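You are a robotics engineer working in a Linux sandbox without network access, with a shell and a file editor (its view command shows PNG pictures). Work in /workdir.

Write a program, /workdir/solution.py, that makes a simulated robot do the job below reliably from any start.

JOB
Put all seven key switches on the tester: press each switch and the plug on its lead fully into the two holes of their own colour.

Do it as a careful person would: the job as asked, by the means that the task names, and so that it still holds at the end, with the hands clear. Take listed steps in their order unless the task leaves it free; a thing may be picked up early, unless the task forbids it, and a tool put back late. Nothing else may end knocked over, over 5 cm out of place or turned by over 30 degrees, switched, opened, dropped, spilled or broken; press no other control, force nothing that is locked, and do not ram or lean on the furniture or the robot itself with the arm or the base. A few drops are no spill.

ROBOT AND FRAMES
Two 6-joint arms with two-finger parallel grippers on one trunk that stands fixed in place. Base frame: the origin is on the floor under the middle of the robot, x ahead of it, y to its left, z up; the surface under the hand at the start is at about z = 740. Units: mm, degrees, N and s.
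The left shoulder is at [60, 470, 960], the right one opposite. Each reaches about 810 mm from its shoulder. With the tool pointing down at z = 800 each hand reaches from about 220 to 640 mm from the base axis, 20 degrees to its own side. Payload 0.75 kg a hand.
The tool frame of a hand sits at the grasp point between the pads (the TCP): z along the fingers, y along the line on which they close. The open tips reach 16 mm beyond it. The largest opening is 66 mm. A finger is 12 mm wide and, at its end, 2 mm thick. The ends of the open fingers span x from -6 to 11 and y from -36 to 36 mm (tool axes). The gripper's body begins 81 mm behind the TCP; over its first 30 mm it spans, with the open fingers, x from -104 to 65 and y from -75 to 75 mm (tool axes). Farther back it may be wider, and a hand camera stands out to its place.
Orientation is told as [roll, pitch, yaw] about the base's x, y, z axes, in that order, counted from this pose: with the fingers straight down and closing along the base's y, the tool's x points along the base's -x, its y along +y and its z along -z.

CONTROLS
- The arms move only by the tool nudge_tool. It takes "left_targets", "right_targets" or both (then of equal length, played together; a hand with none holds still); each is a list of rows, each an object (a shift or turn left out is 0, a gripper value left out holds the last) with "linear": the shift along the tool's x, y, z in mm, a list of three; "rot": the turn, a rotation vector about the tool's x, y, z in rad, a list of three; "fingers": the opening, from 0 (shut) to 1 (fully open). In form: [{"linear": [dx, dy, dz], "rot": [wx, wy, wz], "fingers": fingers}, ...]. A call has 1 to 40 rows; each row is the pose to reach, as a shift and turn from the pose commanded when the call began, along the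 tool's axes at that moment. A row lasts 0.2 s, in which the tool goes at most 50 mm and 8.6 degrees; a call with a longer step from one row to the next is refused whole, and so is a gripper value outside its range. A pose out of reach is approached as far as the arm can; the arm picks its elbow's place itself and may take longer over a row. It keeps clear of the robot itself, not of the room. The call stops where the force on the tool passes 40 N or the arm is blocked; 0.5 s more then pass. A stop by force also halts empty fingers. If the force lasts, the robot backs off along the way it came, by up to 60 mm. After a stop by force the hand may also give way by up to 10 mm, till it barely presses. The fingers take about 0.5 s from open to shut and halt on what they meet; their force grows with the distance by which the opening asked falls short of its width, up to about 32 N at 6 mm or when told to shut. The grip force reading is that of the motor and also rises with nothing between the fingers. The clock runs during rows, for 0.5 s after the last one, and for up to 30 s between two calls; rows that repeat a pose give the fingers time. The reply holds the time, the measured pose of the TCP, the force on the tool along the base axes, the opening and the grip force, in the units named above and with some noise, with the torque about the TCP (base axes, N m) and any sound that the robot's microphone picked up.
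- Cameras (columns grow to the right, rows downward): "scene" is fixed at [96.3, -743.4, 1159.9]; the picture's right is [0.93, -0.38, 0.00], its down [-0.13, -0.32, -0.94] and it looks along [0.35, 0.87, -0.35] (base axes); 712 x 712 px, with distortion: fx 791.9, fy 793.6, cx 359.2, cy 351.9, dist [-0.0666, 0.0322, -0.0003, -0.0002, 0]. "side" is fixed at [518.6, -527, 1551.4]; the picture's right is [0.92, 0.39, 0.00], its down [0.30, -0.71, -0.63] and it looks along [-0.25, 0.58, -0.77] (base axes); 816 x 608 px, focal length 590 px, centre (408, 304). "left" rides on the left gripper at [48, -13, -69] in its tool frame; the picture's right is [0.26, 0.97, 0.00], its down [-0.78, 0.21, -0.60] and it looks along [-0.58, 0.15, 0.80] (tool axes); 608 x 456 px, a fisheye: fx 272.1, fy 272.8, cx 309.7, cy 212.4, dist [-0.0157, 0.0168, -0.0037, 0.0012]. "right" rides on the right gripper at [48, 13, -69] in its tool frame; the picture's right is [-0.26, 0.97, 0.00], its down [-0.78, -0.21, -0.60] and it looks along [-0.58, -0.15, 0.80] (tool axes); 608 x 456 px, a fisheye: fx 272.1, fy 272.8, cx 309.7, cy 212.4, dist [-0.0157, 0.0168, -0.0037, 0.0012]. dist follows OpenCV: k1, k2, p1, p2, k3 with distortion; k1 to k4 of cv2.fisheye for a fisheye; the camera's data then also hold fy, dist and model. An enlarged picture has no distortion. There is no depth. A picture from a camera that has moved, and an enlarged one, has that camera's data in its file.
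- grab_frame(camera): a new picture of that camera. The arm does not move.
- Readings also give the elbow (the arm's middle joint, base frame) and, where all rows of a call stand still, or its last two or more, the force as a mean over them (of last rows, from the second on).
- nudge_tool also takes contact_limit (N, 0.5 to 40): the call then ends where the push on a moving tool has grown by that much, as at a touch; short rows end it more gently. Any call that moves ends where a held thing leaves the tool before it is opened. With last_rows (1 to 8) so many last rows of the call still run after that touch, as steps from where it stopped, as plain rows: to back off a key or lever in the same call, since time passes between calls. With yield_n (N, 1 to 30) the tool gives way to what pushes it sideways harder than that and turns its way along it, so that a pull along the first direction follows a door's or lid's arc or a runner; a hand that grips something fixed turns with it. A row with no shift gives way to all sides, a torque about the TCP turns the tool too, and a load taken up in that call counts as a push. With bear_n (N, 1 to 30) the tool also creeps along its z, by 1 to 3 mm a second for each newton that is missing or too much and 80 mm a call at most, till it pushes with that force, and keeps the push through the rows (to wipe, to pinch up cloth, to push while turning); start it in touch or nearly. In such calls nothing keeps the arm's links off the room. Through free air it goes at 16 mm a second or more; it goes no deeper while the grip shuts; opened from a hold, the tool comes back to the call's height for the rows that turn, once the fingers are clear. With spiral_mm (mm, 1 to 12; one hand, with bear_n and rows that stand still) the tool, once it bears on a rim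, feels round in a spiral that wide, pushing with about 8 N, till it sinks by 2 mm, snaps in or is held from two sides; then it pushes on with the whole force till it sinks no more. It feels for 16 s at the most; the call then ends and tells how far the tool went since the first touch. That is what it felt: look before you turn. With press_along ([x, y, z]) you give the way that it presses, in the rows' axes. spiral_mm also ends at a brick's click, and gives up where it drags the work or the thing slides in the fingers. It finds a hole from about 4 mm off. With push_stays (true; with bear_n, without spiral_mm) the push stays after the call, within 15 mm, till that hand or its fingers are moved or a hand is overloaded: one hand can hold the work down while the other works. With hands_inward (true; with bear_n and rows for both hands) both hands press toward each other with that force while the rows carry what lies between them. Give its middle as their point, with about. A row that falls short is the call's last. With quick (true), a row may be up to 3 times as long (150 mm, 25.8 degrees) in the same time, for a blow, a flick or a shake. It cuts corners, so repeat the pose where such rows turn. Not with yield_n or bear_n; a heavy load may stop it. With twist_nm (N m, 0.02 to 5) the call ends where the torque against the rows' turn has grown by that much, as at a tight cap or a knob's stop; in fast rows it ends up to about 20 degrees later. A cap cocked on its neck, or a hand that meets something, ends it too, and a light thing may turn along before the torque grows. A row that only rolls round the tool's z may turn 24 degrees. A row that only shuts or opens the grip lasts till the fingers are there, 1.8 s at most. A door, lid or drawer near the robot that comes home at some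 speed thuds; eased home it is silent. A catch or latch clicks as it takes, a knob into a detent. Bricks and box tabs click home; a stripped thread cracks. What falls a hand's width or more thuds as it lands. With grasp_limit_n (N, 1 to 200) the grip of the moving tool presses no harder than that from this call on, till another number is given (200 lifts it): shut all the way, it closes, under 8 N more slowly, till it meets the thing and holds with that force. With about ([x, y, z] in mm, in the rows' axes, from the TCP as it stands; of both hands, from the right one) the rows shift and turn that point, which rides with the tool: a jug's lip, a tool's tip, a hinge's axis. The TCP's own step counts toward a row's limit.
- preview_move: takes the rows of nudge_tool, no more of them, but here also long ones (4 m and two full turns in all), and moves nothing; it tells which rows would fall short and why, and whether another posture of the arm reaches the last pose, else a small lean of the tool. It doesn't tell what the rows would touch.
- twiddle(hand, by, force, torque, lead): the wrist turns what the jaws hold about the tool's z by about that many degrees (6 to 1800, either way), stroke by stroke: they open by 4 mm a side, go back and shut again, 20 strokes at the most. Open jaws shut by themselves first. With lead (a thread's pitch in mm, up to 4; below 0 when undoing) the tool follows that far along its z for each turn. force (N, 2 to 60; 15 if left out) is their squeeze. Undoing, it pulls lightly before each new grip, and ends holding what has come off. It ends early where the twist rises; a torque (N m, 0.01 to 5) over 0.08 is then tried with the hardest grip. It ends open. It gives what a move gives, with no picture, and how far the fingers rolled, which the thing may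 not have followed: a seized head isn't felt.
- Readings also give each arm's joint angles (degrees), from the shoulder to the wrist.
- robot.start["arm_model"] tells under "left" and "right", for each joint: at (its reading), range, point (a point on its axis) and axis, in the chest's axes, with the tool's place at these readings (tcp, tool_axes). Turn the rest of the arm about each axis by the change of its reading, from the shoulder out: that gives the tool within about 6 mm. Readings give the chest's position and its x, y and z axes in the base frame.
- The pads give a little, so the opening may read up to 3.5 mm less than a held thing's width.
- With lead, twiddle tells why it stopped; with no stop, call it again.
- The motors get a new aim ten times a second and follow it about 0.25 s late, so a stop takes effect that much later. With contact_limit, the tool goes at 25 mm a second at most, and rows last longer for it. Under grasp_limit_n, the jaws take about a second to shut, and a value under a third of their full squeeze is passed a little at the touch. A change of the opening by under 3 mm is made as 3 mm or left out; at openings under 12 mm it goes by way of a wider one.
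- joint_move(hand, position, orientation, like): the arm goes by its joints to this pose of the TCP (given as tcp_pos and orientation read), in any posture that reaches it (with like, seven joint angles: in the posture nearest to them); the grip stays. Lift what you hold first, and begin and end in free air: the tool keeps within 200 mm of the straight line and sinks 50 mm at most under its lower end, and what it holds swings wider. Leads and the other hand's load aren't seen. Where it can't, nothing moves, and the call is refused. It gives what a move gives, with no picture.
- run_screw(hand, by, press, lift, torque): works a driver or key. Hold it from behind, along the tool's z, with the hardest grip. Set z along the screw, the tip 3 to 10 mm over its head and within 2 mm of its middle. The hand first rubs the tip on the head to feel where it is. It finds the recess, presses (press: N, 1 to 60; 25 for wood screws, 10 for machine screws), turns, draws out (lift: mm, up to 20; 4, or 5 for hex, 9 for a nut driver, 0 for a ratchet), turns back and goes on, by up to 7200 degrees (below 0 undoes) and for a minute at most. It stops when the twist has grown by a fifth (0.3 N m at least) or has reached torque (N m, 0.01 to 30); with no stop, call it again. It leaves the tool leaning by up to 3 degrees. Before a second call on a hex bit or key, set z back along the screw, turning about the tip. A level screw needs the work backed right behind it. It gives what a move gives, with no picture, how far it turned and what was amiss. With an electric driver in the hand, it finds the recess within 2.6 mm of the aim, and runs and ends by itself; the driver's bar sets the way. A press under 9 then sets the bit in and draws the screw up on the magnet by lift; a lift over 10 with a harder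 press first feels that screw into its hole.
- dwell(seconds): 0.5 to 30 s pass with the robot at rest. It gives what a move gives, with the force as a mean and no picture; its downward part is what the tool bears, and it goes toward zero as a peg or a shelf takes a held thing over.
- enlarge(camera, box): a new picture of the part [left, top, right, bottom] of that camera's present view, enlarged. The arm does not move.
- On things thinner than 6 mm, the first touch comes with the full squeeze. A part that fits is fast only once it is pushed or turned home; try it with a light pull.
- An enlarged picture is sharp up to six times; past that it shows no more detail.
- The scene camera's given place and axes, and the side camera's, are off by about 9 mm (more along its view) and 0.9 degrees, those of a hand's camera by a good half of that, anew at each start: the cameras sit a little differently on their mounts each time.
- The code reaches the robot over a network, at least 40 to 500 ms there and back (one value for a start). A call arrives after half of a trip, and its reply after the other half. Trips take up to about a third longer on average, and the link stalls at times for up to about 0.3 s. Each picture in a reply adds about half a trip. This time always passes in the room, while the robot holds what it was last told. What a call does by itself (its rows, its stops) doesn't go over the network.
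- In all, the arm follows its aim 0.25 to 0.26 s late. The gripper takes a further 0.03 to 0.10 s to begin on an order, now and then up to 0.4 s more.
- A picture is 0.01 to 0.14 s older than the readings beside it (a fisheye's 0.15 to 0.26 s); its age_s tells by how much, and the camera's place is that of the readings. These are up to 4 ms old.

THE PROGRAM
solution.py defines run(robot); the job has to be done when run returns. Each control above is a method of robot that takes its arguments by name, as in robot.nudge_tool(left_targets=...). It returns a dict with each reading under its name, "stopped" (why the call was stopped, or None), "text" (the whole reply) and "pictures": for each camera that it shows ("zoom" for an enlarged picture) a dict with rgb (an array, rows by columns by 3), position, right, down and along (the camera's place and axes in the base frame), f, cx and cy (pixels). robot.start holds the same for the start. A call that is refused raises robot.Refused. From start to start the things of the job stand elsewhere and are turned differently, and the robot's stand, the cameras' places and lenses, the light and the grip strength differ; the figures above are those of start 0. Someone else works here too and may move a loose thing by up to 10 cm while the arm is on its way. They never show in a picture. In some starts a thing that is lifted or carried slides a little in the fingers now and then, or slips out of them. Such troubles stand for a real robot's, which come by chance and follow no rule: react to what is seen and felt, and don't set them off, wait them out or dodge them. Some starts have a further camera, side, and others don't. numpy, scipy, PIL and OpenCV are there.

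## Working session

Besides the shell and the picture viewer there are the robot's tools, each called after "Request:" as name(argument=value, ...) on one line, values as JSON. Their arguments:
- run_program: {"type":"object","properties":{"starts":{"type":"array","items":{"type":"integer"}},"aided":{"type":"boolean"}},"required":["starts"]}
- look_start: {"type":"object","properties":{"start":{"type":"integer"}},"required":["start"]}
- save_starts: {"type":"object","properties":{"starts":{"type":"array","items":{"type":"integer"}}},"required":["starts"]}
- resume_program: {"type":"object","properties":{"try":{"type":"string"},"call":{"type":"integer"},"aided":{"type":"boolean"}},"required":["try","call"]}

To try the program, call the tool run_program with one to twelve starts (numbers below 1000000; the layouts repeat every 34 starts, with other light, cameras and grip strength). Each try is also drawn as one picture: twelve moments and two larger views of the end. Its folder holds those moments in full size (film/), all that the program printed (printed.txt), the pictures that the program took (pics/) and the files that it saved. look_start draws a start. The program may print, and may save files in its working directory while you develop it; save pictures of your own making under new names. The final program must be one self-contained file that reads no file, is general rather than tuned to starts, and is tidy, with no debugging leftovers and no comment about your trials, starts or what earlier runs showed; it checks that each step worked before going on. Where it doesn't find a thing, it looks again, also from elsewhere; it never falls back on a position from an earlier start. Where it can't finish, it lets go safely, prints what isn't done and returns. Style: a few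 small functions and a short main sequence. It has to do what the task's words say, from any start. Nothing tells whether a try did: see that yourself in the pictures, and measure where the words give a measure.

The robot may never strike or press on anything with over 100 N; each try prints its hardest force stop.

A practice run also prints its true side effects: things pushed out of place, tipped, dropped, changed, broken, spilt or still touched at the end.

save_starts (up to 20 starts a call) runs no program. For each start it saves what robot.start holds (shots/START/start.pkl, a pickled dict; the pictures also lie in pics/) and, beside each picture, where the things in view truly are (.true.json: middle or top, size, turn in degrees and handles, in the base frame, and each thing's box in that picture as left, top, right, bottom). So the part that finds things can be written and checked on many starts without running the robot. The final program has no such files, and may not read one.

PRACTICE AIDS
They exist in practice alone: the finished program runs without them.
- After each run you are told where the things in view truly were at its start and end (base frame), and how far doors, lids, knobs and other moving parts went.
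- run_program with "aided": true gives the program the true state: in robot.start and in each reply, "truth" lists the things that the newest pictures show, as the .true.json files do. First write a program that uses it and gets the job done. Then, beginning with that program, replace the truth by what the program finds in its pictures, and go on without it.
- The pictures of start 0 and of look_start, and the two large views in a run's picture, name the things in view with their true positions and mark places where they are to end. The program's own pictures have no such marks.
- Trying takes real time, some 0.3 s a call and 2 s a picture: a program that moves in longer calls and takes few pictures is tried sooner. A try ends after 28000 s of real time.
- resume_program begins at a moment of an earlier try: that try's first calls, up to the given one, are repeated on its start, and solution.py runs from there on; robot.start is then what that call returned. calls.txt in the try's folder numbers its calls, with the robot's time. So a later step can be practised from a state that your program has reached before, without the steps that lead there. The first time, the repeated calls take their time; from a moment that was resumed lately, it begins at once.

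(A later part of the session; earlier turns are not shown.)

Request:
run_program(starts=[0,1,2,3])

```text
start 0: the program ran to its end; ended at 40 s after 18 calls; force stops 0; side effects: none; picture: runs/021_start0/film.png
truly, at the start (base frame, mm): red switch lead middle [353.0, -39.0, 744.0]; red key switch middle [421.0, -19.0, 750.0], turned -96.0 degrees; red test plug middle [418.0, -71.0, 746.0], turned -96.0 degrees; white switch lead middle [335.0, 385.0, 744.0]; white key switch middle [391.0, 430.0, 750.0], turned -74.0 degrees; white test plug middle [408.0, 380.0, 746.0], turned -74.0 degrees; green switch lead middle [315.0, -120.0, 744.0]; green key switch middle [386.0, -125.0, 750.0], turned -117.0 degrees; green test plug middle [364.0, -173.0, 746.0], turned -117.0 degrees; orange switch lead middle [326.0, 244.0, 744.0]; orange key switch middle [368.0, 302.0, 750.0], turned -58.0 degrees; orange test plug middle [397.0, 259.0, 746.0], turned -58.0 degrees; blue switch lead middle [339.0, -277.0, 744.0]; blue key switch middle [403.0, -245.0, 750.0], turned -86.0 degrees; blue test plug middle [409.0, -297.0, 746.0], turned -86.0 degrees; yellow switch lead middle [377.0, 64.0, 744.0]
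truly, at the end (base frame, mm): red switch lead middle [353.0, -39.0, 744.0]; red key switch middle [421.0, -19.0, 750.0], turned -96.0 degrees; red test plug middle [418.0, -71.0, 746.0], turned -96.0 degrees; white switch lead middle [335.0, 385.0, 744.0]; white key switch middle [391.0, 430.0, 750.0], turned -74.0 degrees; white test plug middle [408.0, 380.0, 746.0], turned -74.0 degrees; green switch lead middle [315.0, -120.0, 744.0]; green key switch middle [386.0, -125.0, 750.0], turned -117.0 degrees; green test plug middle [364.0, -173.0, 746.0], turned -117.0 degrees; orange switch lead middle [326.0, 244.0, 744.0]; orange key switch middle [368.0, 302.0, 750.0], turned -58.0 degrees; orange test plug middle [397.0, 259.0, 746.0], turned -58.0 degrees; blue switch lead middle [339.0, -277.0, 744.0]; blue key switch middle [403.0, -245.0, 750.0], turned -86.0 degrees; blue test plug middle [409.0, -297.0, 746.0], turned -86.0 degrees; yellow switch lead middle [377.0, 64.0, 744.0]
[527.81  79.13   4.05  -0.54  -0.     0.77   1.71  -1.4    2.51  -0.44   0.06   0.86   0.06  -0.85   1.87] 9.136619329452515 1.207538098
14 parts 4 views 18.36661696434021 2.830055197

start 1: the program ran to its end; ended at 36 s after 18 calls; force stops 0; side effects: none; picture: runs/021_start1/film.png
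truly, at the start (base frame, mm): red switch lead middle [359.0, -135.0, 744.0]; red key switch middle [427.0, -115.0, 750.0], turned -96.0 degrees; red test plug middle [424.0, -167.0, 746.0], turned -96.0 degrees; white switch lead middle [307.0, 311.0, 744.0]; white key switch middle [368.0, 349.0, 750.0], turned -81.0 degrees; white test plug middle [378.0, 298.0, 746.0], turned -81.0 degrees; green switch lead middle [299.0, -223.0, 744.0]; green key switch middle [370.0, -217.0, 750.0], turned -107.0 degrees; green test plug middle [357.0, -267.0, 746.0], turned -107.0 degrees; orange switch lead middle [301.0, 171.0, 744.0]; orange key switch middle [359.0, 213.0, 750.0], turned -76.0 degrees; orange test plug middle [373.0, 163.0, 746.0], turned -76.0 degrees; blue switch lead middle [345.0, -359.0, 744.0]; blue key switch middle [406.0, -323.0, 750.0], turned -81.0 degrees; blue test plug middle [416.0, -374.0, 746.0], turned -81.0 degrees; yellow switch lead middle [285.0, -9.0, 744.0]
truly, at the end (base frame, mm): red switch lead middle [359.0, -135.0, 744.0]; red key switch middle [427.0, -115.0, 750.0], turned -96.0 degrees; red test plug middle [424.0, -167.0, 746.0], turned -96.0 degrees; white switch lead middle [307.0, 311.0, 744.0]; white key switch middle [368.0, 349.0, 750.0], turned -81.0 degrees; white test plug middle [378.0, 298.0, 746.0], turned -81.0 degrees; green switch lead middle [299.0, -223.0, 744.0]; green key switch middle [370.0, -217.0, 750.0], turned -107.0 degrees; green test plug middle [357.0, -267.0, 746.0], turned -107.0 degrees; orange switch lead middle [301.0, 171.0, 744.0]; orange key switch middle [359.0, 213.0, 750.0], turned -76.0 degrees; orange test plug middle [373.0, 163.0, 746.0], turned -76.0 degrees; blue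 switch lead middle [345.0, -359.0, 744.0]; blue key switch middle [406.0, -323.0, 750.0], turned -81.0 degrees; blue test plug middle [416.0, -374.0, 746.0], turned -81.0 degrees; yellow switch lead middle [285.0, -9.0, 744.0]
[506.46 -48.46   5.31   0.02   0.14   0.27   0.22   0.4   -0.92  -0.14  -0.03   0.1    0.89   0.1    0.25] 8.813627004623413 1.259117867
14 parts 4 views 17.930156469345093 3.035531802

start 2: the program ran to its end; ended at 46 s after 26 calls; force stops 0; side effects: none; picture: runs/021_start2/film.png
truly, at the start (base frame, mm): red switch lead middle [231.0, -144.0, 744.0]; red key switch middle [295.0, -114.0, 750.0], turned -86.0 degrees; red test plug middle [300.0, -165.0, 746.0], turned -86.0 degrees; white switch lead middle [371.0, 318.0, 744.0]; white key switch middle [406.0, 380.0, 750.0], turned -52.0 degrees; white test plug middle [440.0, 340.0, 746.0], turned -52.0 degrees; green switch lead middle [264.0, -214.0, 744.0]; green key switch middle [336.0, -222.0, 750.0], turned -118.0 degrees; green test plug middle [312.0, -269.0, 746.0], turned -118.0 degrees; orange switch lead middle [284.0, 211.0, 744.0]; orange key switch middle [355.0, 203.0, 750.0], turned -119.0 degrees; orange test plug middle [331.0, 157.0, 746.0], turned -119.0 degrees; blue switch lead middle [365.0, -396.0, 744.0]; blue key switch middle [434.0, -410.0, 750.0], turned -124.0 degrees; blue test plug middle [407.0, -455.0, 746.0], turned -124.0 degrees; yellow switch lead middle [341.0, -103.0, 744.0]
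truly, at the end (base frame, mm): red switch lead middle [231.0, -144.0, 744.0]; red key switch middle [295.0, -114.0, 750.0], turned -86.0 degrees; red test plug middle [300.0, -165.0, 746.0], turned -86.0 degrees; white switch lead middle [371.0, 318.0, 744.0]; white key switch middle [406.0, 380.0, 750.0], turned -52.0 degrees; white test plug middle [440.0, 340.0, 746.0], turned -52.0 degrees; green switch lead middle [264.0, -214.0, 744.0]; green key switch middle [336.0, -222.0, 750.0], turned -118.0 degrees; green test plug middle [312.0, -269.0, 746.0], turned -118.0 degrees; orange switch lead middle [284.0, 211.0, 744.0]; orange key switch middle [355.0, 203.0, 750.0], turned -119.0 degrees; orange test plug middle [331.0, 157.0, 746.0], turned -119.0 degrees; blue switch lead middle [365.0, -396.0, 744.0]; blue key switch middle [434.0, -410.0, 750.0], turned -124.0 degrees; blue test plug middle [407.0, -455.0, 746.0], turned -124.0 degrees; yellow switch lead middle [341.0, -103.0, 744.0]
[500.39  -0.87   1.87   0.46  -0.14   1.67  -1.46  -3.16  -2.68  -1.75  -0.05   1.28   2.72  -1.05   2.03] 8.35956859588623 1.218645246
14 parts 8 views 22.894028425216675 3.259204193

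start 3: the program ran to its end; ended at 37 s after 18 calls; force stops 0; side effects: none; picture: runs/021_start3/film.png
truly, at the start (base frame, mm): red switch lead middle [422.0, 24.0, 744.0]; red key switch middle [495.0, 24.0, 750.0], turned -115.0 degrees; red test plug middle [475.0, -24.0, 746.0], turned -115.0 degrees; white switch lead middle [342.0, 435.0, 744.0]; white key switch middle [409.0, 463.0, 750.0], turned -90.0 degrees; white test plug middle [411.0, 411.0, 746.0], turned -90.0 degrees; green switch lead middle [273.0, -120.0, 744.0]; green key switch middle [327.0, -73.0, 750.0], turned -71.0 degrees; green test plug middle [345.0, -122.0, 746.0], turned -71.0 degrees; orange switch lead middle [429.0, 240.0, 744.0]; orange key switch middle [482.0, 286.0, 750.0], turned -73.0 degrees; orange test plug middle [502.0, 238.0, 746.0], turned -71.0 degrees; blue switch lead middle [317.0, -202.0, 744.0]; blue key switch middle [388.0, -197.0, 750.0], turned -107.0 degrees; blue test plug middle [374.0, -247.0, 746.0], turned -107.0 degrees; yellow switch lead middle [347.0, 53.0, 744.0]
truly, at the end (base frame, mm): red switch lead middle [422.0, 24.0, 744.0]; red key switch middle [495.0, 24.0, 750.0], turned -115.0 degrees; red test plug middle [475.0, -24.0, 746.0], turned -115.0 degrees; white switch lead middle [342.0, 435.0, 744.0]; white key switch middle [409.0, 463.0, 750.0], turned -90.0 degrees; white test plug middle [411.0, 411.0, 746.0], turned -90.0 degrees; green switch lead middle [273.0, -120.0, 744.0]; green key switch middle [327.0, -73.0, 750.0], turned -71.0 degrees; green test plug middle [345.0, -122.0, 746.0], turned -71.0 degrees; orange switch lead middle [429.0, 240.0, 744.0]; orange key switch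 middle [482.0, 286.0, 750.0], turned -73.0 degrees; orange test plug middle [502.0, 238.0, 746.0], turned -71.0 degrees; blue switch lead middle [317.0, -202.0, 744.0]; blue key switch middle [388.0, -197.0, 750.0], turned -107.0 degrees; blue test plug middle [374.0, -247.0, 746.0], turned -107.0 degrees; yellow switch lead middle [347.0, 53.0, 744.0]
[557.38 136.02  -0.65   1.1    0.46  -0.09  -4.36  -3.36  -0.93  -0.2    0.67  -0.15  -0.5    0.72  -0.87] 8.481321573257446 1.240214206
14 parts 4 views 18.161466598510742 3.058946887
```

```bash
cd /workdir && ls -la . src dev runs | head -120 && wc -l src/*.py
```

```text
.:
total 92
drwxr-xr-x  9 agent agent  4096 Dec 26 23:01 .
drwxr-xr-x 22 root  root   4096 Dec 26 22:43 ..
drwxr-xr-x  2 agent agent  4096 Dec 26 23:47 dev
drwxr-xr-x  2 agent agent  4096 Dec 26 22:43 pics
drwxr-xr-x 32 agent agent  4096 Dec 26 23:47 runs
drwxr-xr-x 36 agent agent  4096 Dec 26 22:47 shots
-rw-r--r--  1 agent agent 56082 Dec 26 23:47 solution.py
drwxr-xr-x  2 agent agent  4096 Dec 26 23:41 src
drwxr-xr-x  3 agent agent  4096 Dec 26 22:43 start0
drwxr-xr-x  2 agent agent  4096 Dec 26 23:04 tmp

dev:
total 124
drwxr-xr-x 2 agent agent 4096 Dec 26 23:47 .
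drwxr-xr-x 9 agent agent 4096 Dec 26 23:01 ..
-rw-r--r-- 1 agent agent 1412 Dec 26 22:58 an1.py
-rw-r--r-- 1 agent agent 2215 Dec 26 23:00 an2.py
-rw-r--r-- 1 agent agent  481 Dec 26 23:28 an3.py
-rw-r--r-- 1 agent agent 1011 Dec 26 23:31 an4.py
-rw-r--r-- 1 agent agent  205 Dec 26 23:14 build.py
-rw-r--r-- 1 agent agent  811 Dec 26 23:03 common.py
-rw-r--r-- 1 agent agent 3923 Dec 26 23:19 exp1.py
-rw-r--r-- 1 agent agent 2342 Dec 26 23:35 exp2.py
-rw-r--r-- 1 agent agent 1338 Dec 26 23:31 exp3.py
-rw-r--r-- 1 agent agent 1305 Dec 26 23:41 exp4.py
-rw-r--r-- 1 agent agent  868 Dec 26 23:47 exp5.py
-rw-r--r-- 1 agent agent 2891 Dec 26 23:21 exp_head.py
-rw-r--r-- 1 agent agent 1973 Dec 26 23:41 exp_pick.py
-rw-r--r-- 1 agent agent 2036 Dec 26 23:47 hooks.py
-rw-r--r-- 1 agent agent 3107 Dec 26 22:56 kin.py
-rw-r--r-- 1 agent agent 2349 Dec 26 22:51 meas1.py
-rw-r--r-- 1 agent agent 1230 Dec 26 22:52 meas2.py
-rw-r--r-- 1 agent agent  725 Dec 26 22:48 mont.py
-rw-r--r-- 1 agent agent 1582 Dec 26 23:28 plot.py
-rw-r--r-- 1 agent agent 2547 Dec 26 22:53 probe_base.py
-rw-r--r-- 1 agent agent  975 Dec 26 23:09 t_dim.py
-rw-r--r-- 1 agent agent  378 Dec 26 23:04 t_err.py
-rw-r--r-- 1 agent agent 1363 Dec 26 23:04 t_err2.py
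-rw-r--r-- 1 agent agent 1340 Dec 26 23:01 t_fing.py
-rw-r--r-- 1 agent agent 1237 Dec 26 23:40 t_knuckle.py
-rw-r--r-- 1 agent agent  787 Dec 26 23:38 t_map.py
-rw-r--r-- 1 agent agent 1484 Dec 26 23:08 t_parts.py
-rw-r--r-- 1 agent agent 1766 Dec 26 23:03 t_strip.py
-rw-r--r-- 1 agent agent 1907 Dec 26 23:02 t_test.py

runs:
total 128
drwxr-xr-x 32 agent agent 4096 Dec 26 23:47 .
drwxr-xr-x  9 agent agent 4096 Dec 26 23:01 ..
drwxr-xr-x  3 agent agent 4096 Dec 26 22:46 002_start1
drwxr-xr-x  4 agent agent 4096 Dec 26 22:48 004_start0
drwxr-xr-x  4 agent agent 4096 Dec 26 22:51 005_start0
drwxr-xr-x  4 agent agent 4096 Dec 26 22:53 006_start0
drwxr-xr-x  4 agent agent 4096 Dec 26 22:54 007_start0
drwxr-xr-x  4 agent agent 4096 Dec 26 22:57 008_start0
drwxr-xr-x  4 agent agent 4096 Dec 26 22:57 008_start17
drwxr-xr-x  4 agent agent 4096 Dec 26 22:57 008_start23
drwxr-xr-x  4 agent agent 4096 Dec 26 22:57 008_start31
drwxr-xr-x  4 agent agent 4096 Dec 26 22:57 008_start4
drwxr-xr-x  4 agent agent 4096 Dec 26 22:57 008_start8
drwxr-xr-x  4 agent agent 4096 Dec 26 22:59 009_start8
drwxr-xr-x  4 agent agent 4096 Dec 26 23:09 010_start12
drwxr-xr-x  4 agent agent 4096 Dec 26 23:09 010_start5
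drwxr-xr-x  4 agent agent 4096 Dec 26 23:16 011_start0
drwxr-xr-x  4 agent agent 4096 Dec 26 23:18 012_start0
drwxr-xr-x  4 agent agent 4096 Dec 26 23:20 013_start0
drwxr-xr-x  4 agent agent 4096 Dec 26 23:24 014_start0
drwxr-xr-x  4 agent agent 4096 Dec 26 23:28 015_start0
drwxr-xr-x  4 agent agent 4096 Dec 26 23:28 015_start1
drwxr-xr-x  4 agent agent 4096 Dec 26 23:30 016_start0
drwxr-xr-x  4 agent agent 4096 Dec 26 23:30 016_start1
drwxr-xr-x  4 agent agent 4096 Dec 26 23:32 017_start0
drwxr-xr-x  4 agent agent 4096 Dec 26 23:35 018_start0
drwxr-xr-x  4 agent agent 4096 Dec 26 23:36 019_start0
drwxr-xr-x  4 agent agent 4096 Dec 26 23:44 020_start0
drwxr-xr-x  4 agent agent 4096 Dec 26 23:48 021_start0
drwxr-xr-x  4 agent agent 4096 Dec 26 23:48 021_start1
drwxr-xr-x  4 agent agent 4096 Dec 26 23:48 021_start2
drwxr-xr-x  4 agent agent 4096 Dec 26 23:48 021_start3

src:
total 72
drwxr-xr-x 2 agent agent  4096 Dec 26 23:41 .
drwxr-xr-x 9 agent agent  4096 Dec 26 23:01 ..
-rw-r--r-- 1 agent agent  2440 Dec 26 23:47 a_geometry.py
-rw-r--r-- 1 agent agent  7819 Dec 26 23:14 b_vision.py
-rw-r--r-- 1 agent agent  2739 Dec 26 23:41 c_fingers.py
-rw-r--r-- 1 agent agent  3511 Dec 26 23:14 d_tester.py
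-rw-r--r-- 1 agent agent  7340 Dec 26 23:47 e_parts.py
-rw-r--r-- 1 agent agent 12353 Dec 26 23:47 f_arm.py
-rw-r--r-- 1 agent agent 16976 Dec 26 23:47 g_job.py
   80 src/a_geometry.py
  153 src/b_vision.py
   56 src/c_fingers.py
   64 src/d_tester.py
  129 src/e_parts.py
  248 src/f_arm.py
  342 src/g_job.py
 1072 total
```

```bash
cd /workdir && cat src/a_geometry.py src/b_vision.py src/c_fingers.py
```

```text
"""Put seven key switches, and the plugs on their leads, into the tester.

The hand cameras are calibrated on their own fingers and located on the tester's
panels; parts are fitted as solid models.  Poses are 4x4 matrices, in mm.
"""
from collections import namedtuple

import cv2
import numpy as np
from scipy.spatial import ConvexHull, cKDTree
from scipy.spatial.transform import Rotation

inv, norm = np.linalg.inv, np.linalg.norm
RANDOM = np.random.default_rng(0)


# ---------------------------------------------------------------- geometry

def pose(rotation=None, position=(0, 0, 0)):
    result = np.eye(4)
    result[:3, :3] = np.eye(3) if rotation is None else rotation
    result[:3, 3] = position
    return result


def shift(x=0., y=0., z=0.):
    return pose(None, (x, y, z))


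def turn(axis, degrees):
    return pose(Rotation.from_euler(axis, degrees, degrees=True).as_matrix())


def turn_each(axis, angles):
    return np.array([turn(axis, angle) for angle in angles])


def flat(x, y, z, yaw):
    return shift(x, y, z) @ turn('z', yaw)


def heading(frame):
    return np.degrees(np.arctan2(frame[1, 0], frame[0, 0]))


def from_twist(twist):
    """Poses from rows of (shift in mm, rotation vector in degrees)."""
    twist = np.asarray(twist, float)
    result = np.zeros(twist.shape[:-1] + (4, 4))
    result[..., :3, :3] = Rotation.from_rotvec(np.radians(twist[..., 3:])).as_matrix()
    result[..., :3, 3], result[..., 3, 3] = twist[..., :3], 1
    return result


def to_twist(frame):
    return np.r_[frame[:3, 3], np.degrees(Rotation.from_matrix(frame[:3, :3]).as_rotvec())]


def apply(frame, points):
    return np.asarray(points, float) @ np.swapaxes(frame[..., :3, :3], -1, -2) + frame[..., None, :3, 3]


def unit(vectors):
    return vectors / (norm(vectors, axis=-1, keepdims=True) + 1e-12)


def along(start, end, count, margin=.1):
    share = np.linspace(margin, 1 - margin, count)[:, None]
    return np.array(start, float) * (1 - share) + np.array(end, float) * share


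def ramp(value, low, high):
    return np.clip((value - low) / (high - low), 0, 1)


def between(start, end, length, angle):
    """Even steps from one pose to another, none longer than length and angle; the last is the end."""
    twist = to_twist(inv(start) @ end)
    count = int(max(norm(twist[:3]) / length, norm(twist[3:]) / angle)) + 1
    return list(start @ from_twist(np.arange(1, count + 1)[:, None] / count * twist))


# ---------------------------------------------------------------- pictures and model fitting

HUES = {'red': (-16, 11), 'orange': (15, 36), 'yellow': (40, 70), 'green': (105, 160),
        'blue': (200, 238), 'purple': (252, 305)}


class View:
    """A hand camera's picture, with its lens and a few per-pixel measures."""

    def __init__(self, picture):
        self.rgb = cv2.GaussianBlur(picture['rgb'].astype(np.float32), (0, 0), .7)
        self.focal = np.array([picture['f'], picture.get('fy', picture['f'])])
        self.lens = picture['dist'] if picture.get('model') == 'fisheye' else None
        self.centre = np.array([picture['cx'], picture['cy']]) - .5
        self.given = pose(Rotation.from_matrix(
            np.array([picture['right'], picture['down'], picture['along']]).T).as_matrix(), picture['position'])
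        self.hue, self.saturation, self.value = cv2.split(cv2.cvtColor(self.rgb, cv2.COLOR_RGB2HSV))
        self.grey = ramp(-self.saturation, -.36, -.22)
        self.tints = {}

    def tint(self, colour):
        """How much each pixel looks like that colour, from 0 to 1."""
        if colour not in self.tints:
            if colour == 'white':
                self.tints[colour] = self.grey * ramp(self.value, 110, 170)
            else:
                low, high = HUES[colour]
                off = np.abs((self.hue - (low + high) / 2 + 180) % 360 - 180) - (high - low) / 2
                self.tints[colour] = (ramp(-off, -4, 0) * ramp(self.saturation, .25, .42)
                                      * ramp(self.saturation * self.value, 14, 30))
        return self.tints[colour]

    def project(self, points):
        """Pixels of points in camera axes; those that the lens cannot see land far outside."""
        radius = np.hypot(points[..., 0], points[..., 1]) + 1e-9
        angle = np.arctan2(radius, points[..., 2])
        if self.lens is None:
            bent = np.tan(np.minimum(angle, 1.5))
        else:
            square, k = angle ** 2, self.lens
            bent = angle * (1 + square * (k[0] + square * (k[1] + square * (k[2] + square * k[3]))))
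            bent = np.where(angle > 1.1, bent + 3, bent)
        return points[..., :2] * (bent / radius)[..., None] * self.focal + self.centre

    def rays(self, pixels):
        plane = (np.asarray(pixels, float) - self.centre) / self.focal
        bent = norm(plane, axis=-1, keepdims=True) + 1e-9
        angle = np.arctan(bent)
        if self.lens is not None:
            table = np.linspace(0, 1.5, 100)
            angle = np.interp(bent, table * np.polyval(np.r_[self.lens[::-1], 1], table ** 2), table)
        return np.concatenate([plane / bent * np.sin(angle), np.cos(angle)], -1)

    def inside(self, pixels, margin=2):
        return ((pixels >= margin) & (pixels < np.array(self.value.shape[::-1]) - 1 - margin)).all(-1)


def sample(image, pixels):
    grid = pixels.astype(np.float32).reshape(-1, pixels.shape[-2], 2)
    return cv2.remap(image, grid, None, cv2.INTER_LINEAR).reshape(pixels.shape[:-1] + image.shape[2:])


def covariance(spread):
    """A pose's covariance, from itself or from six standard deviations."""
    return np.diag(np.square(spread) + 1e-8) if np.ndim(spread) == 1 else spread


def search(score, start, spread, rounds=7, count=300):
    """Cross-entropy search for the pose, near start, that scores best."""
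    scale = np.linalg.cholesky(covariance(spread)).T
    mean, cover, best = np.zeros(6), np.eye(6), (-np.inf, start)
    for _ in range(rounds):
        tries = mean + RANDOM.standard_normal((count, 6)) @ np.linalg.cholesky(cover + 1e-6 * np.eye(6)).T
        tries[0] = mean
        poses = start @ from_twist(tries @ scale)
        scores = score(poses) - .002 * (tries ** 2).sum(1)
        order = np.argsort(-scores)[:count // 10]
        if scores[order[0]] > best[0]:
            best = scores[order[0]], poses[order[0]]
        mean, cover = tries[order].mean(0), .8 * np.cov(tries[order].T) + .2 * cover
    return best[1], best[0]


def find_edges(view, frame, outline, reach):
    """Where the picture shows the edges of an outline: points, pixels, normals and strengths.

    An outline lists (points, tangents, outward directions, judge); the judge rates the step from
    the pixels just inside an edge to those just outside it.
    """
    gap, offsets, found = 2, np.arange(-reach, reach + .1, .5), []
    for points, tangents, outward, judge in outline:
        pixels = view.project(apply(frame, points))
        ahead = unit(view.project(apply(frame, points + .1 * tangents)) - pixels)
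        normals = ahead[:, ::-1] * [1, -1]
        normals *= np.sign(((view.project(apply(frame, points + .1 * outward)) - pixels) * normals).sum(1))[:, None]
        seen = view.inside(pixels, reach + gap)
        if not seen.any():
            continue
        points, pixels, normals = points[seen], pixels[seen], normals[seen]
        line = pixels[:, None] + offsets[:, None] * normals[:, None]
        inner, outer = line - gap * normals[:, None], line + gap * normals[:, None]
        rating = judge(inner, outer)
        step = norm(sample(view.rgb, line - normals[:, None]) - sample(view.rgb, line + normals[:, None]), axis=-1)
        pick = np.argmax(rating * np.sqrt(step) * (1 - .4 * (offsets / reach) ** 2), 1)
        rows = np.arange(len(pick))
        spot = line[rows, pick]
        for _ in range(2):
            colours = sample(view.rgb, spot[:, None] + np.linspace(-2.5, 2.5, 11)[:, None] * normals[:, None])
            across = colours[:, 0] - colours[:, -1]
            share = ((colours - colours[:, -1:]) * across[:, None]).sum(-1) / ((across ** 2).sum(-1)[:, None] + 1e-6)
            spot = spot + np.clip((share[:, 1:-1].sum(1) + .5) * .5 - 2.5, -1, 1)[:, None] * normals
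        found.append((points, spot, normals, rating[rows, pick]))
    return [np.concatenate(column) for column in zip(*found)] if found else None


Fit = namedtuple('Fit', 'pose cover agree count')


def refine(view, start, prior, spread, outline, reaches):
    """Fit a pose (model to camera) to the picture's edges, and tell what share and number of them agree."""
    twist, nudges = to_twist(inv(prior) @ start), np.vstack([np.zeros(6), 1e-3 * np.eye(6)])
    stiffness = inv(covariance(spread))
    for reach in reaches:
        frame = prior @ from_twist(twist)
        edges = find_edges(view, frame, outline(frame), reach)
        if edges is None:
            return Fit(frame, covariance(spread), 0., 0.)
        points, spots, normals, strength = edges
        for width in np.array([1.5, 1, .7, .5, .4]) * max(reach, 4):
            misses = ((view.project(apply(prior @ from_twist(twist + nudges), points)) - spots) * normals).sum(-1)
            slopes = (misses[1:] - misses[0]).T / 1e-3
            trust = strength * np.clip(1 - (misses[0] / width) ** 2, 0, 1) ** 2
            weighted = slopes.T * trust / max(1, reach / 4) ** 2
            cover = inv(weighted @ slopes + stiffness)
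            twist = twist - cover @ (weighted @ misses[0] + stiffness @ twist)
    agree = np.minimum(1, 3 * strength) * (np.abs(misses[0]) < 1.4)
    return Fit(prior @ from_twist(twist), cover, agree.mean(), agree.sum())


def straight(start, end, outward, count, judge, margin=.1):
    points = along(start, end, count, margin)
    return (points, np.broadcast_to(unit(points[-1] - points[0]), points.shape),
            np.broadcast_to(np.array(outward, float), points.shape), judge)


def restricted(outline, keep):
    """The outline with only those points that keep accepts."""
    if not outline:
        return outline
    kept = np.split(keep(np.vstack([edge[0] for edge in outline])), np.cumsum([len(edge[0]) for edge in outline]))
    return [(p[k], t[k], o[k], judge) for (p, t, o, judge), k in zip(outline, kept) if k.any()]


# ---------------------------------------------------------------- the fingers

# Corners of a finger in tool axes, with y counted outward from the gap.
FINGER = {'heel': (8.5, 0, 15.7), 'toe': (-1.2, 0, 15.5), 'outer heel': (8.5, 1.2, 15.7), 'outer toe': (-1.2, 1.2, 15.5),
          'back': (19.7, 5.9, -38.2), 'outer back': (20, 24.4, -38.2),
          'front': (-20.5, 5.4, -38.2), 'outer front': (-20.5, 24.4, -38.2)}


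def finger(side, opening):
    return {name: np.array([x, side * (y + opening / 2), z]) for name, (x, y, z) in FINGER.items()}


def fit_fingers(view, mount, opening):
    """Where the tool truly is in the camera's axes, from the outline of the open fingers."""
    shade = np.log(view.value + 12)

    def judge(inner, outer):
        return ramp(sample(shade, outer) - sample(shade, inner), .1, .8) * ramp(-sample(view.value, inner), -110, -60)

    outline = []
    for side in (-1, 1):
        at = finger(side, opening)
        outline += [straight(at['heel'], at['toe'], (0, 0, 1), 12, judge),
                    straight(at['toe'], at['front'], (-1, 0, 0), 24, judge, .04),
                    straight(at['outer heel'], (at['outer heel'] + at['outer back']) / 2, (0, side, 1), 20, judge, .04)]
    points, outward = (np.concatenate([edge[i] for edge in outline]) for i in (0, 2))

    def score(poses):
        return judge(view.project(apply(poses, points - 1.5 * outward)),
                     view.project(apply(poses, points + 1.5 * outward))).mean(1)

    rough = max((search(score, inv(mount), (5, 5, 5, .1, .1, .1), count=600) for _ in range(3)), key=lambda r: r[1])[0]
    return refine(view, rough, inv(mount), (6, 6, 6, .6, .6, .6), lambda _: outline, (10, 6, 3, 3))


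def finger_solids(opening):
    """The corners of convex pieces that make up the fingers: blade, root and knuckle."""
    angles = np.linspace(0, 2 * np.pi, 12, endpoint=False)
    for side in (-1, 1):
        knuckle = [(14 + 14 * np.cos(a), y, -43 + 14 * np.sin(a)) for a in angles for y in (7, 28)]
        root = [(x, y, z) for x in (-20, 22) for y in (7, 30) for z in (-38, -81)]
        for corners in (list(FINGER.values()), knuckle, root):
            yield (np.array(corners) + [0, opening / 2, 0]) * [1, side, 1]


def hidden_by_fingers(points, eye, opening):
    """Which points a finger hides from the eye (all in tool axes)."""
    hidden = np.zeros(len(points), bool)
    for corners in finger_solids(opening):
        planes = ConvexHull(corners).equations
        rates = (points - eye) @ planes[:, :3].T
        shares = -(planes[:, :3] @ eye + planes[:, 3]) / (rates + 1e-9)
        hidden |= np.where(rates < 0, shares, 0).max(1) < np.where(rates > 0, shares, .98).min(1).clip(max=.98)
    return hidden
```

```bash
cd /workdir && cat src/d_tester.py src/e_parts.py
```

```text
# ---------------------------------------------------------------- the tester
# Its frame lies in the middle of its face, at the height of the holes: x into the face, y to the left, z up.

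STATIONS = dict(zip(('red', 'white', 'green', 'orange', 'blue', 'yellow', 'purple'), np.arange(3, -4, -1) * 84.))
HOLE_SIDE = {'switch': 20., 'plug': -20.}
HOLE_RADIUS = {'switch': 6.4, 'plug': 3.15}
PANEL = dict(half=39.1, low=-25., high=25.4, top=35.1, near=4., far=26.)
TABLE, HOLE_HEIGHT = 740., 35.


def tester_outline(view):
    """The borders of the coloured panels and labels, and the holes."""
    size, outline = PANEL, []
    for colour, y in STATIONS.items():
        tint = view.grey if colour == 'white' else view.tint(colour)

        def border(inner, outer, tint=tint):
            lit = sample(view.value, outer) / (sample(view.value, inner) + 1)
            return sample(tint, inner) * sample(view.grey, outer) * ramp(lit, .45, .6)

        def faint(inner, outer):
            lit = sample(view.value, outer) / (sample(view.value, inner) + 1)
            return .5 * sample(view.grey, inner) * sample(view.grey, outer) * ramp(-lit, -.99, -.94) * ramp(lit, .7, .8)

        def rim(inner, outer, tint=tint):
            lit = sample(view.value, outer + (outer - inner) * .7) / (sample(view.value, inner) + 1)
            return ramp(lit, 1.5, 2.2) * sample(tint, outer + (outer - inner) * .7)

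        judge, half = faint if colour == 'white' else border, size['half']
        for sign, z in ((-1, size['low']), (1, size['high'])):
            outline += [straight((0, y - half, z), (0, y + half, z), (0, 0, sign), 18, judge, .04),
                        straight((0, y + sign * half, size['low']), (0, y + sign * half, size['high']),
                                 (0, sign, 0), 14, judge, .06)]
        if colour != 'white':
            for sign, x in ((-1, size['near']), (1, size['far'])):
                outline.append(straight((x, y - 35, size['top']), (x, y + 35, size['top']), (sign, 0, 0), 6, border))
        angles = np.linspace(0, 2 * np.pi, 10, endpoint=False)
        ring = np.c_[0 * angles, np.cos(angles), np.sin(angles)]
        for kind, radius in HOLE_RADIUS.items():
            outline.append(([0, y + HOLE_SIDE[kind], 0] + radius * ring, np.cross(ring, [1, 0, 0]), ring, rim))
    return outline


def tester_score(view, poses):
    """How well the panels' colours are where each of these poses (tester to camera) puts them."""
    on = np.array([(0, y, z) for y in (-35, -10, 10, 35) for z in (-20, 20)]
                  + [(15, y, PANEL['top']) for y in (-34, 0, 34)])
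    off = np.array([(0, y, z) for y in (-44, 44) for z in (-12, 12)] + [(0, y, z) for y in (-20, 20) for z in (-30, 30)]
                   + [(32, 0, PANEL['top'])])
    total = 0
    for colour, y in STATIONS.items():
        if colour != 'white':
            seen = sample(view.tint(colour), view.project(apply(poses, np.vstack([on, off]) + [0, y, 0])))
            total = total + (seen[:, :len(on)].sum(1) - seen[:, len(on):].sum(1)) / len(on)
    return total / 2


def behind_tester(points, eye, margin=4.):
    """Which points lie in the tester's box or behind it, seen from the eye (all in the tester's frame)."""
    corners = (np.array([(0, -310, -HOLE_HEIGHT), (135, 310, HOLE_HEIGHT)]) + [[-margin], [margin]]) - eye
    shares = corners[:, None] / (points.reshape(-1, 3) - eye + 1e-9)
    return (shares.min(0).max(-1) < np.minimum(shares.max(0).min(-1), 1)).reshape(points.shape[:-1])


# ---------------------------------------------------------------- switches and plugs
# A part's frame lies in the middle of its coloured body, with x toward its tip.

class Shape:
    """A rounded box with round pieces (from x, radius, to x, radius, look) on its axis."""

    def __init__(self, half, bevel, rounds):
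        self.half, self.bevel, self.rounds = np.array(half), bevel, rounds
        self.seat, self.tip = rounds[-1][0], rounds[-1][2]

    def contains(self, points, margin=0.):
        inside = norm(np.maximum(np.abs(points) - self.half + self.bevel, 0), axis=-1) < self.bevel + margin
        x, radius = points[..., 0], np.hypot(points[..., 1], points[..., 2])
        for x0, r0, x1, r1, _ in self.rounds:
            inside |= (x > x0 - margin) & (x < x1 + margin) & (radius < np.interp(x, (x0, x1), (r0, r1)) + margin)
        return inside

    def hides(self, points, eye, margin=0.):
        return self.contains(points[:, None] + np.arange(1, 50)[:, None] * unit(eye - points)[:, None], margin).any(1)

    def box_rims(self, eye):
        core, axes = self.half - self.bevel, np.eye(3)
        for i, j, k in ((0, 1, 2), (1, 2, 0), (2, 0, 1)):
            for a, b in ((-1, -1), (-1, 1), (1, -1), (1, 1)):
                if (a * eye[j] > self.half[j]) != (b * eye[k] > self.half[k]):
                    diagonal = a * axes[j] + b * axes[k]
                    outward = unit(np.cross(axes[i], eye - diagonal * core))
                    outward *= np.sign(outward @ diagonal)
                    middle = diagonal * core + self.bevel * outward
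                    points = along(middle - axes[i] * core, middle + axes[i] * core, int(core[i]) + 2, .06)
                    yield points, 0 * points + axes[i], 0 * points + outward, 'body'

    def round_rims(self, eye):
        toward, distance = np.arctan2(eye[2], eye[1]), np.hypot(eye[1], eye[2])
        for x0, r0, x1, r1, look in self.rounds:
            graze = np.arccos(np.clip((r0 + (r1 - r0) * (eye[0] - x0) / (x1 - x0)) / distance, -1, 1))
            for angle in (toward - graze, toward + graze):
                outward = np.array([0, np.cos(angle), np.sin(angle)])
                points = along([x0, 0, 0] + r0 * outward, [x1, 0, 0] + r1 * outward, int(x1 - x0) // 2 + 1, .15)
                yield points, 0 * points + unit(points[-1] - points[0]), 0 * points + outward, look
            if look == 'relief' and eye[0] < x1 or look == 'metal':
                facing = look == 'metal' and eye[0] > x1
                angles = toward + (np.pi + (np.pi - graze) * np.linspace(-.6, .6, 7) if facing
                                   else graze * np.linspace(-.6, .6, 7))
                ring = np.c_[0 * angles, np.cos(angles), np.sin(angles)]
                yield ([x1, 0, 0] + (r1 - (look == 'metal') * .6) * ring, np.cross(ring, [1, 0, 0]),
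                       0 * ring + [1, 0, 0], look)

    def rims(self, eye):
        """The visible silhouettes of the pieces: points, tangents, outward directions and look."""
        for points, tangents, outward, look in (*self.box_rims(eye), *self.round_rims(eye)):
            seen = ~self.hides(points + .5 * outward, eye)
            if seen.any():
                yield points[seen], tangents[seen], outward[seen], look


SHAPES = {'switch': Shape((11, 10, 10), 1.5, [(-18, 2.8, -11, 4, 'relief'), (11, 8.65, 22.3, 8.65, 'collar'),
                                             (22.3, 9.2, 25, 9.2, 'nut'), (25, 6.3, 38, 6.3, 'metal')]),
          'plug': Shape((14, 6.5, 6.5), 1.5, [(-22, 2.8, -14, 4, 'relief'), (14, 2.85, 24, 2.85, 'metal')])}


def part_outline(view, frame, colour, kind):
    """The edges that a part shows at that pose (part to camera)."""
    tint = view.tint(colour)

    def brighter(inner, outer):
        return np.log((sample(view.value, inner) + 10) / (sample(view.value, outer) + 10))

    def body(inner, outer):
        if colour == 'white':
            return sample(view.grey, inner) * ramp(np.abs(brighter(inner, outer)), .05, .4)
        other = np.maximum(1 - sample(tint, outer), .6 * ramp(np.abs(brighter(inner, outer)), .1, .5))
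        return np.maximum(sample(tint, inner), ramp(sample(view.value, inner), 225, 250)) * other

    judges = {'body': body,
              'relief': lambda inner, outer: .7 * ramp(-brighter(inner, outer), .1, .6) * (1 - sample(tint, inner)),
              'collar': lambda inner, outer: .6 * ramp(brighter(inner, outer), .05, .5) * sample(view.grey, inner),
              'metal': lambda inner, outer: .4 * ramp(np.abs(brighter(inner, outer)), .05, .5)}
    return [(p, t, o, judges[look]) for p, t, o, look in SHAPES[kind].rims(inv(frame)[:3, 3]) if look in judges]


def part_score(view, poses, colour, kind):
    """How well a part would fill its colour's patch at each of these poses (part to camera)."""
    shape, tint, axes = SHAPES[kind], view.tint(colour), np.eye(3)
    eyes, total, length = inv(poses)[:, :3, 3], 0, 1e-6

    def seen(image, points):
        return sample(image, view.project(apply(poses, points))).mean(1)

    for i, j, k in ((0, 1, 2), (1, 2, 0), (2, 0, 1)):
        for a, b in ((-1, -1), (-1, 1), (1, -1), (1, 1)):
            rim = shape.half[i] * ((a * eyes[:, j] > shape.half[j]) != (b * eyes[:, k] > shape.half[k]))
            if rim.any():
                diagonal = a * axes[j] + b * axes[k]
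                points = (diagonal + np.array([[-.7], [0], [.7]]) * axes[i]) * shape.half
                total = total + rim * (seen(tint, points - 2.2 * diagonal) - seen(tint, points + 1.8 * diagonal))
                length = length + rim
    rear, front = -shape.half[0], shape.half[0]
    behind, ahead = [(rear - d, 0, 0) for d in (3, 5, 7)], [(front + d, 0, 0) for d in (4, 6, 8)]
    lead = np.max([seen(tint, [(rear - d, y, -1.) for d in (11, 15)]) for y in (-1.5, 1.5)], 0)
    contrast = np.log((seen(view.value * view.grey, ahead) + 30) / (seen(view.value * view.grey, behind) + 30))
    return total / length + .15 * lead + .12 * np.clip(contrast, -1, 1) - .1 * seen(tint, [(shape.tip + 3, 0, 0)])


def lying_parts(view, camera, colour, ground, free):
    """Rough poses of this colour's parts on the free points of a 2 mm grid, best first: (score, kind, pose)."""
    patch = cv2.blur(sample(view.tint(colour), view.project(apply(inv(camera), ground))) * free, (6, 6))
    found, eye = [], inv(camera)
    grid = from_twist([(x, y, 0, 0, 0, a) for x in (-5, 0, 5) for y in (-5, 0, 5) for a in range(0, 360, 15)])
    patch = cv2.GaussianBlur(patch, (0, 0), 1.5)
    for _ in range(8 if colour == 'white' else 4):
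        spot = ground.reshape(-1, 3)[patch.argmax()]
        if patch.max() < .35:
            break
        patch[norm(ground - spot, axis=-1) < 16] = 0
        fits = []
        for kind, shape in SHAPES.items():
            def score(poses):
                return part_score(view, eye @ poses, colour, kind)

            poses = shift(*spot[:2], TABLE + shape.half[2]) @ grid
            best = poses[score(poses).argmax()]
            best, rating = max((search(score, best @ turn('z', flip), (3, 3, 0, 0, 0, 10), 3, 100) for flip in (0, 180)),
                               key=lambda fit: fit[1])
            fits.append((rating, kind, best))
        found.append(max(fits, key=lambda fit: fit[0]))
    return sorted(found, key=lambda fit: -fit[0])
```

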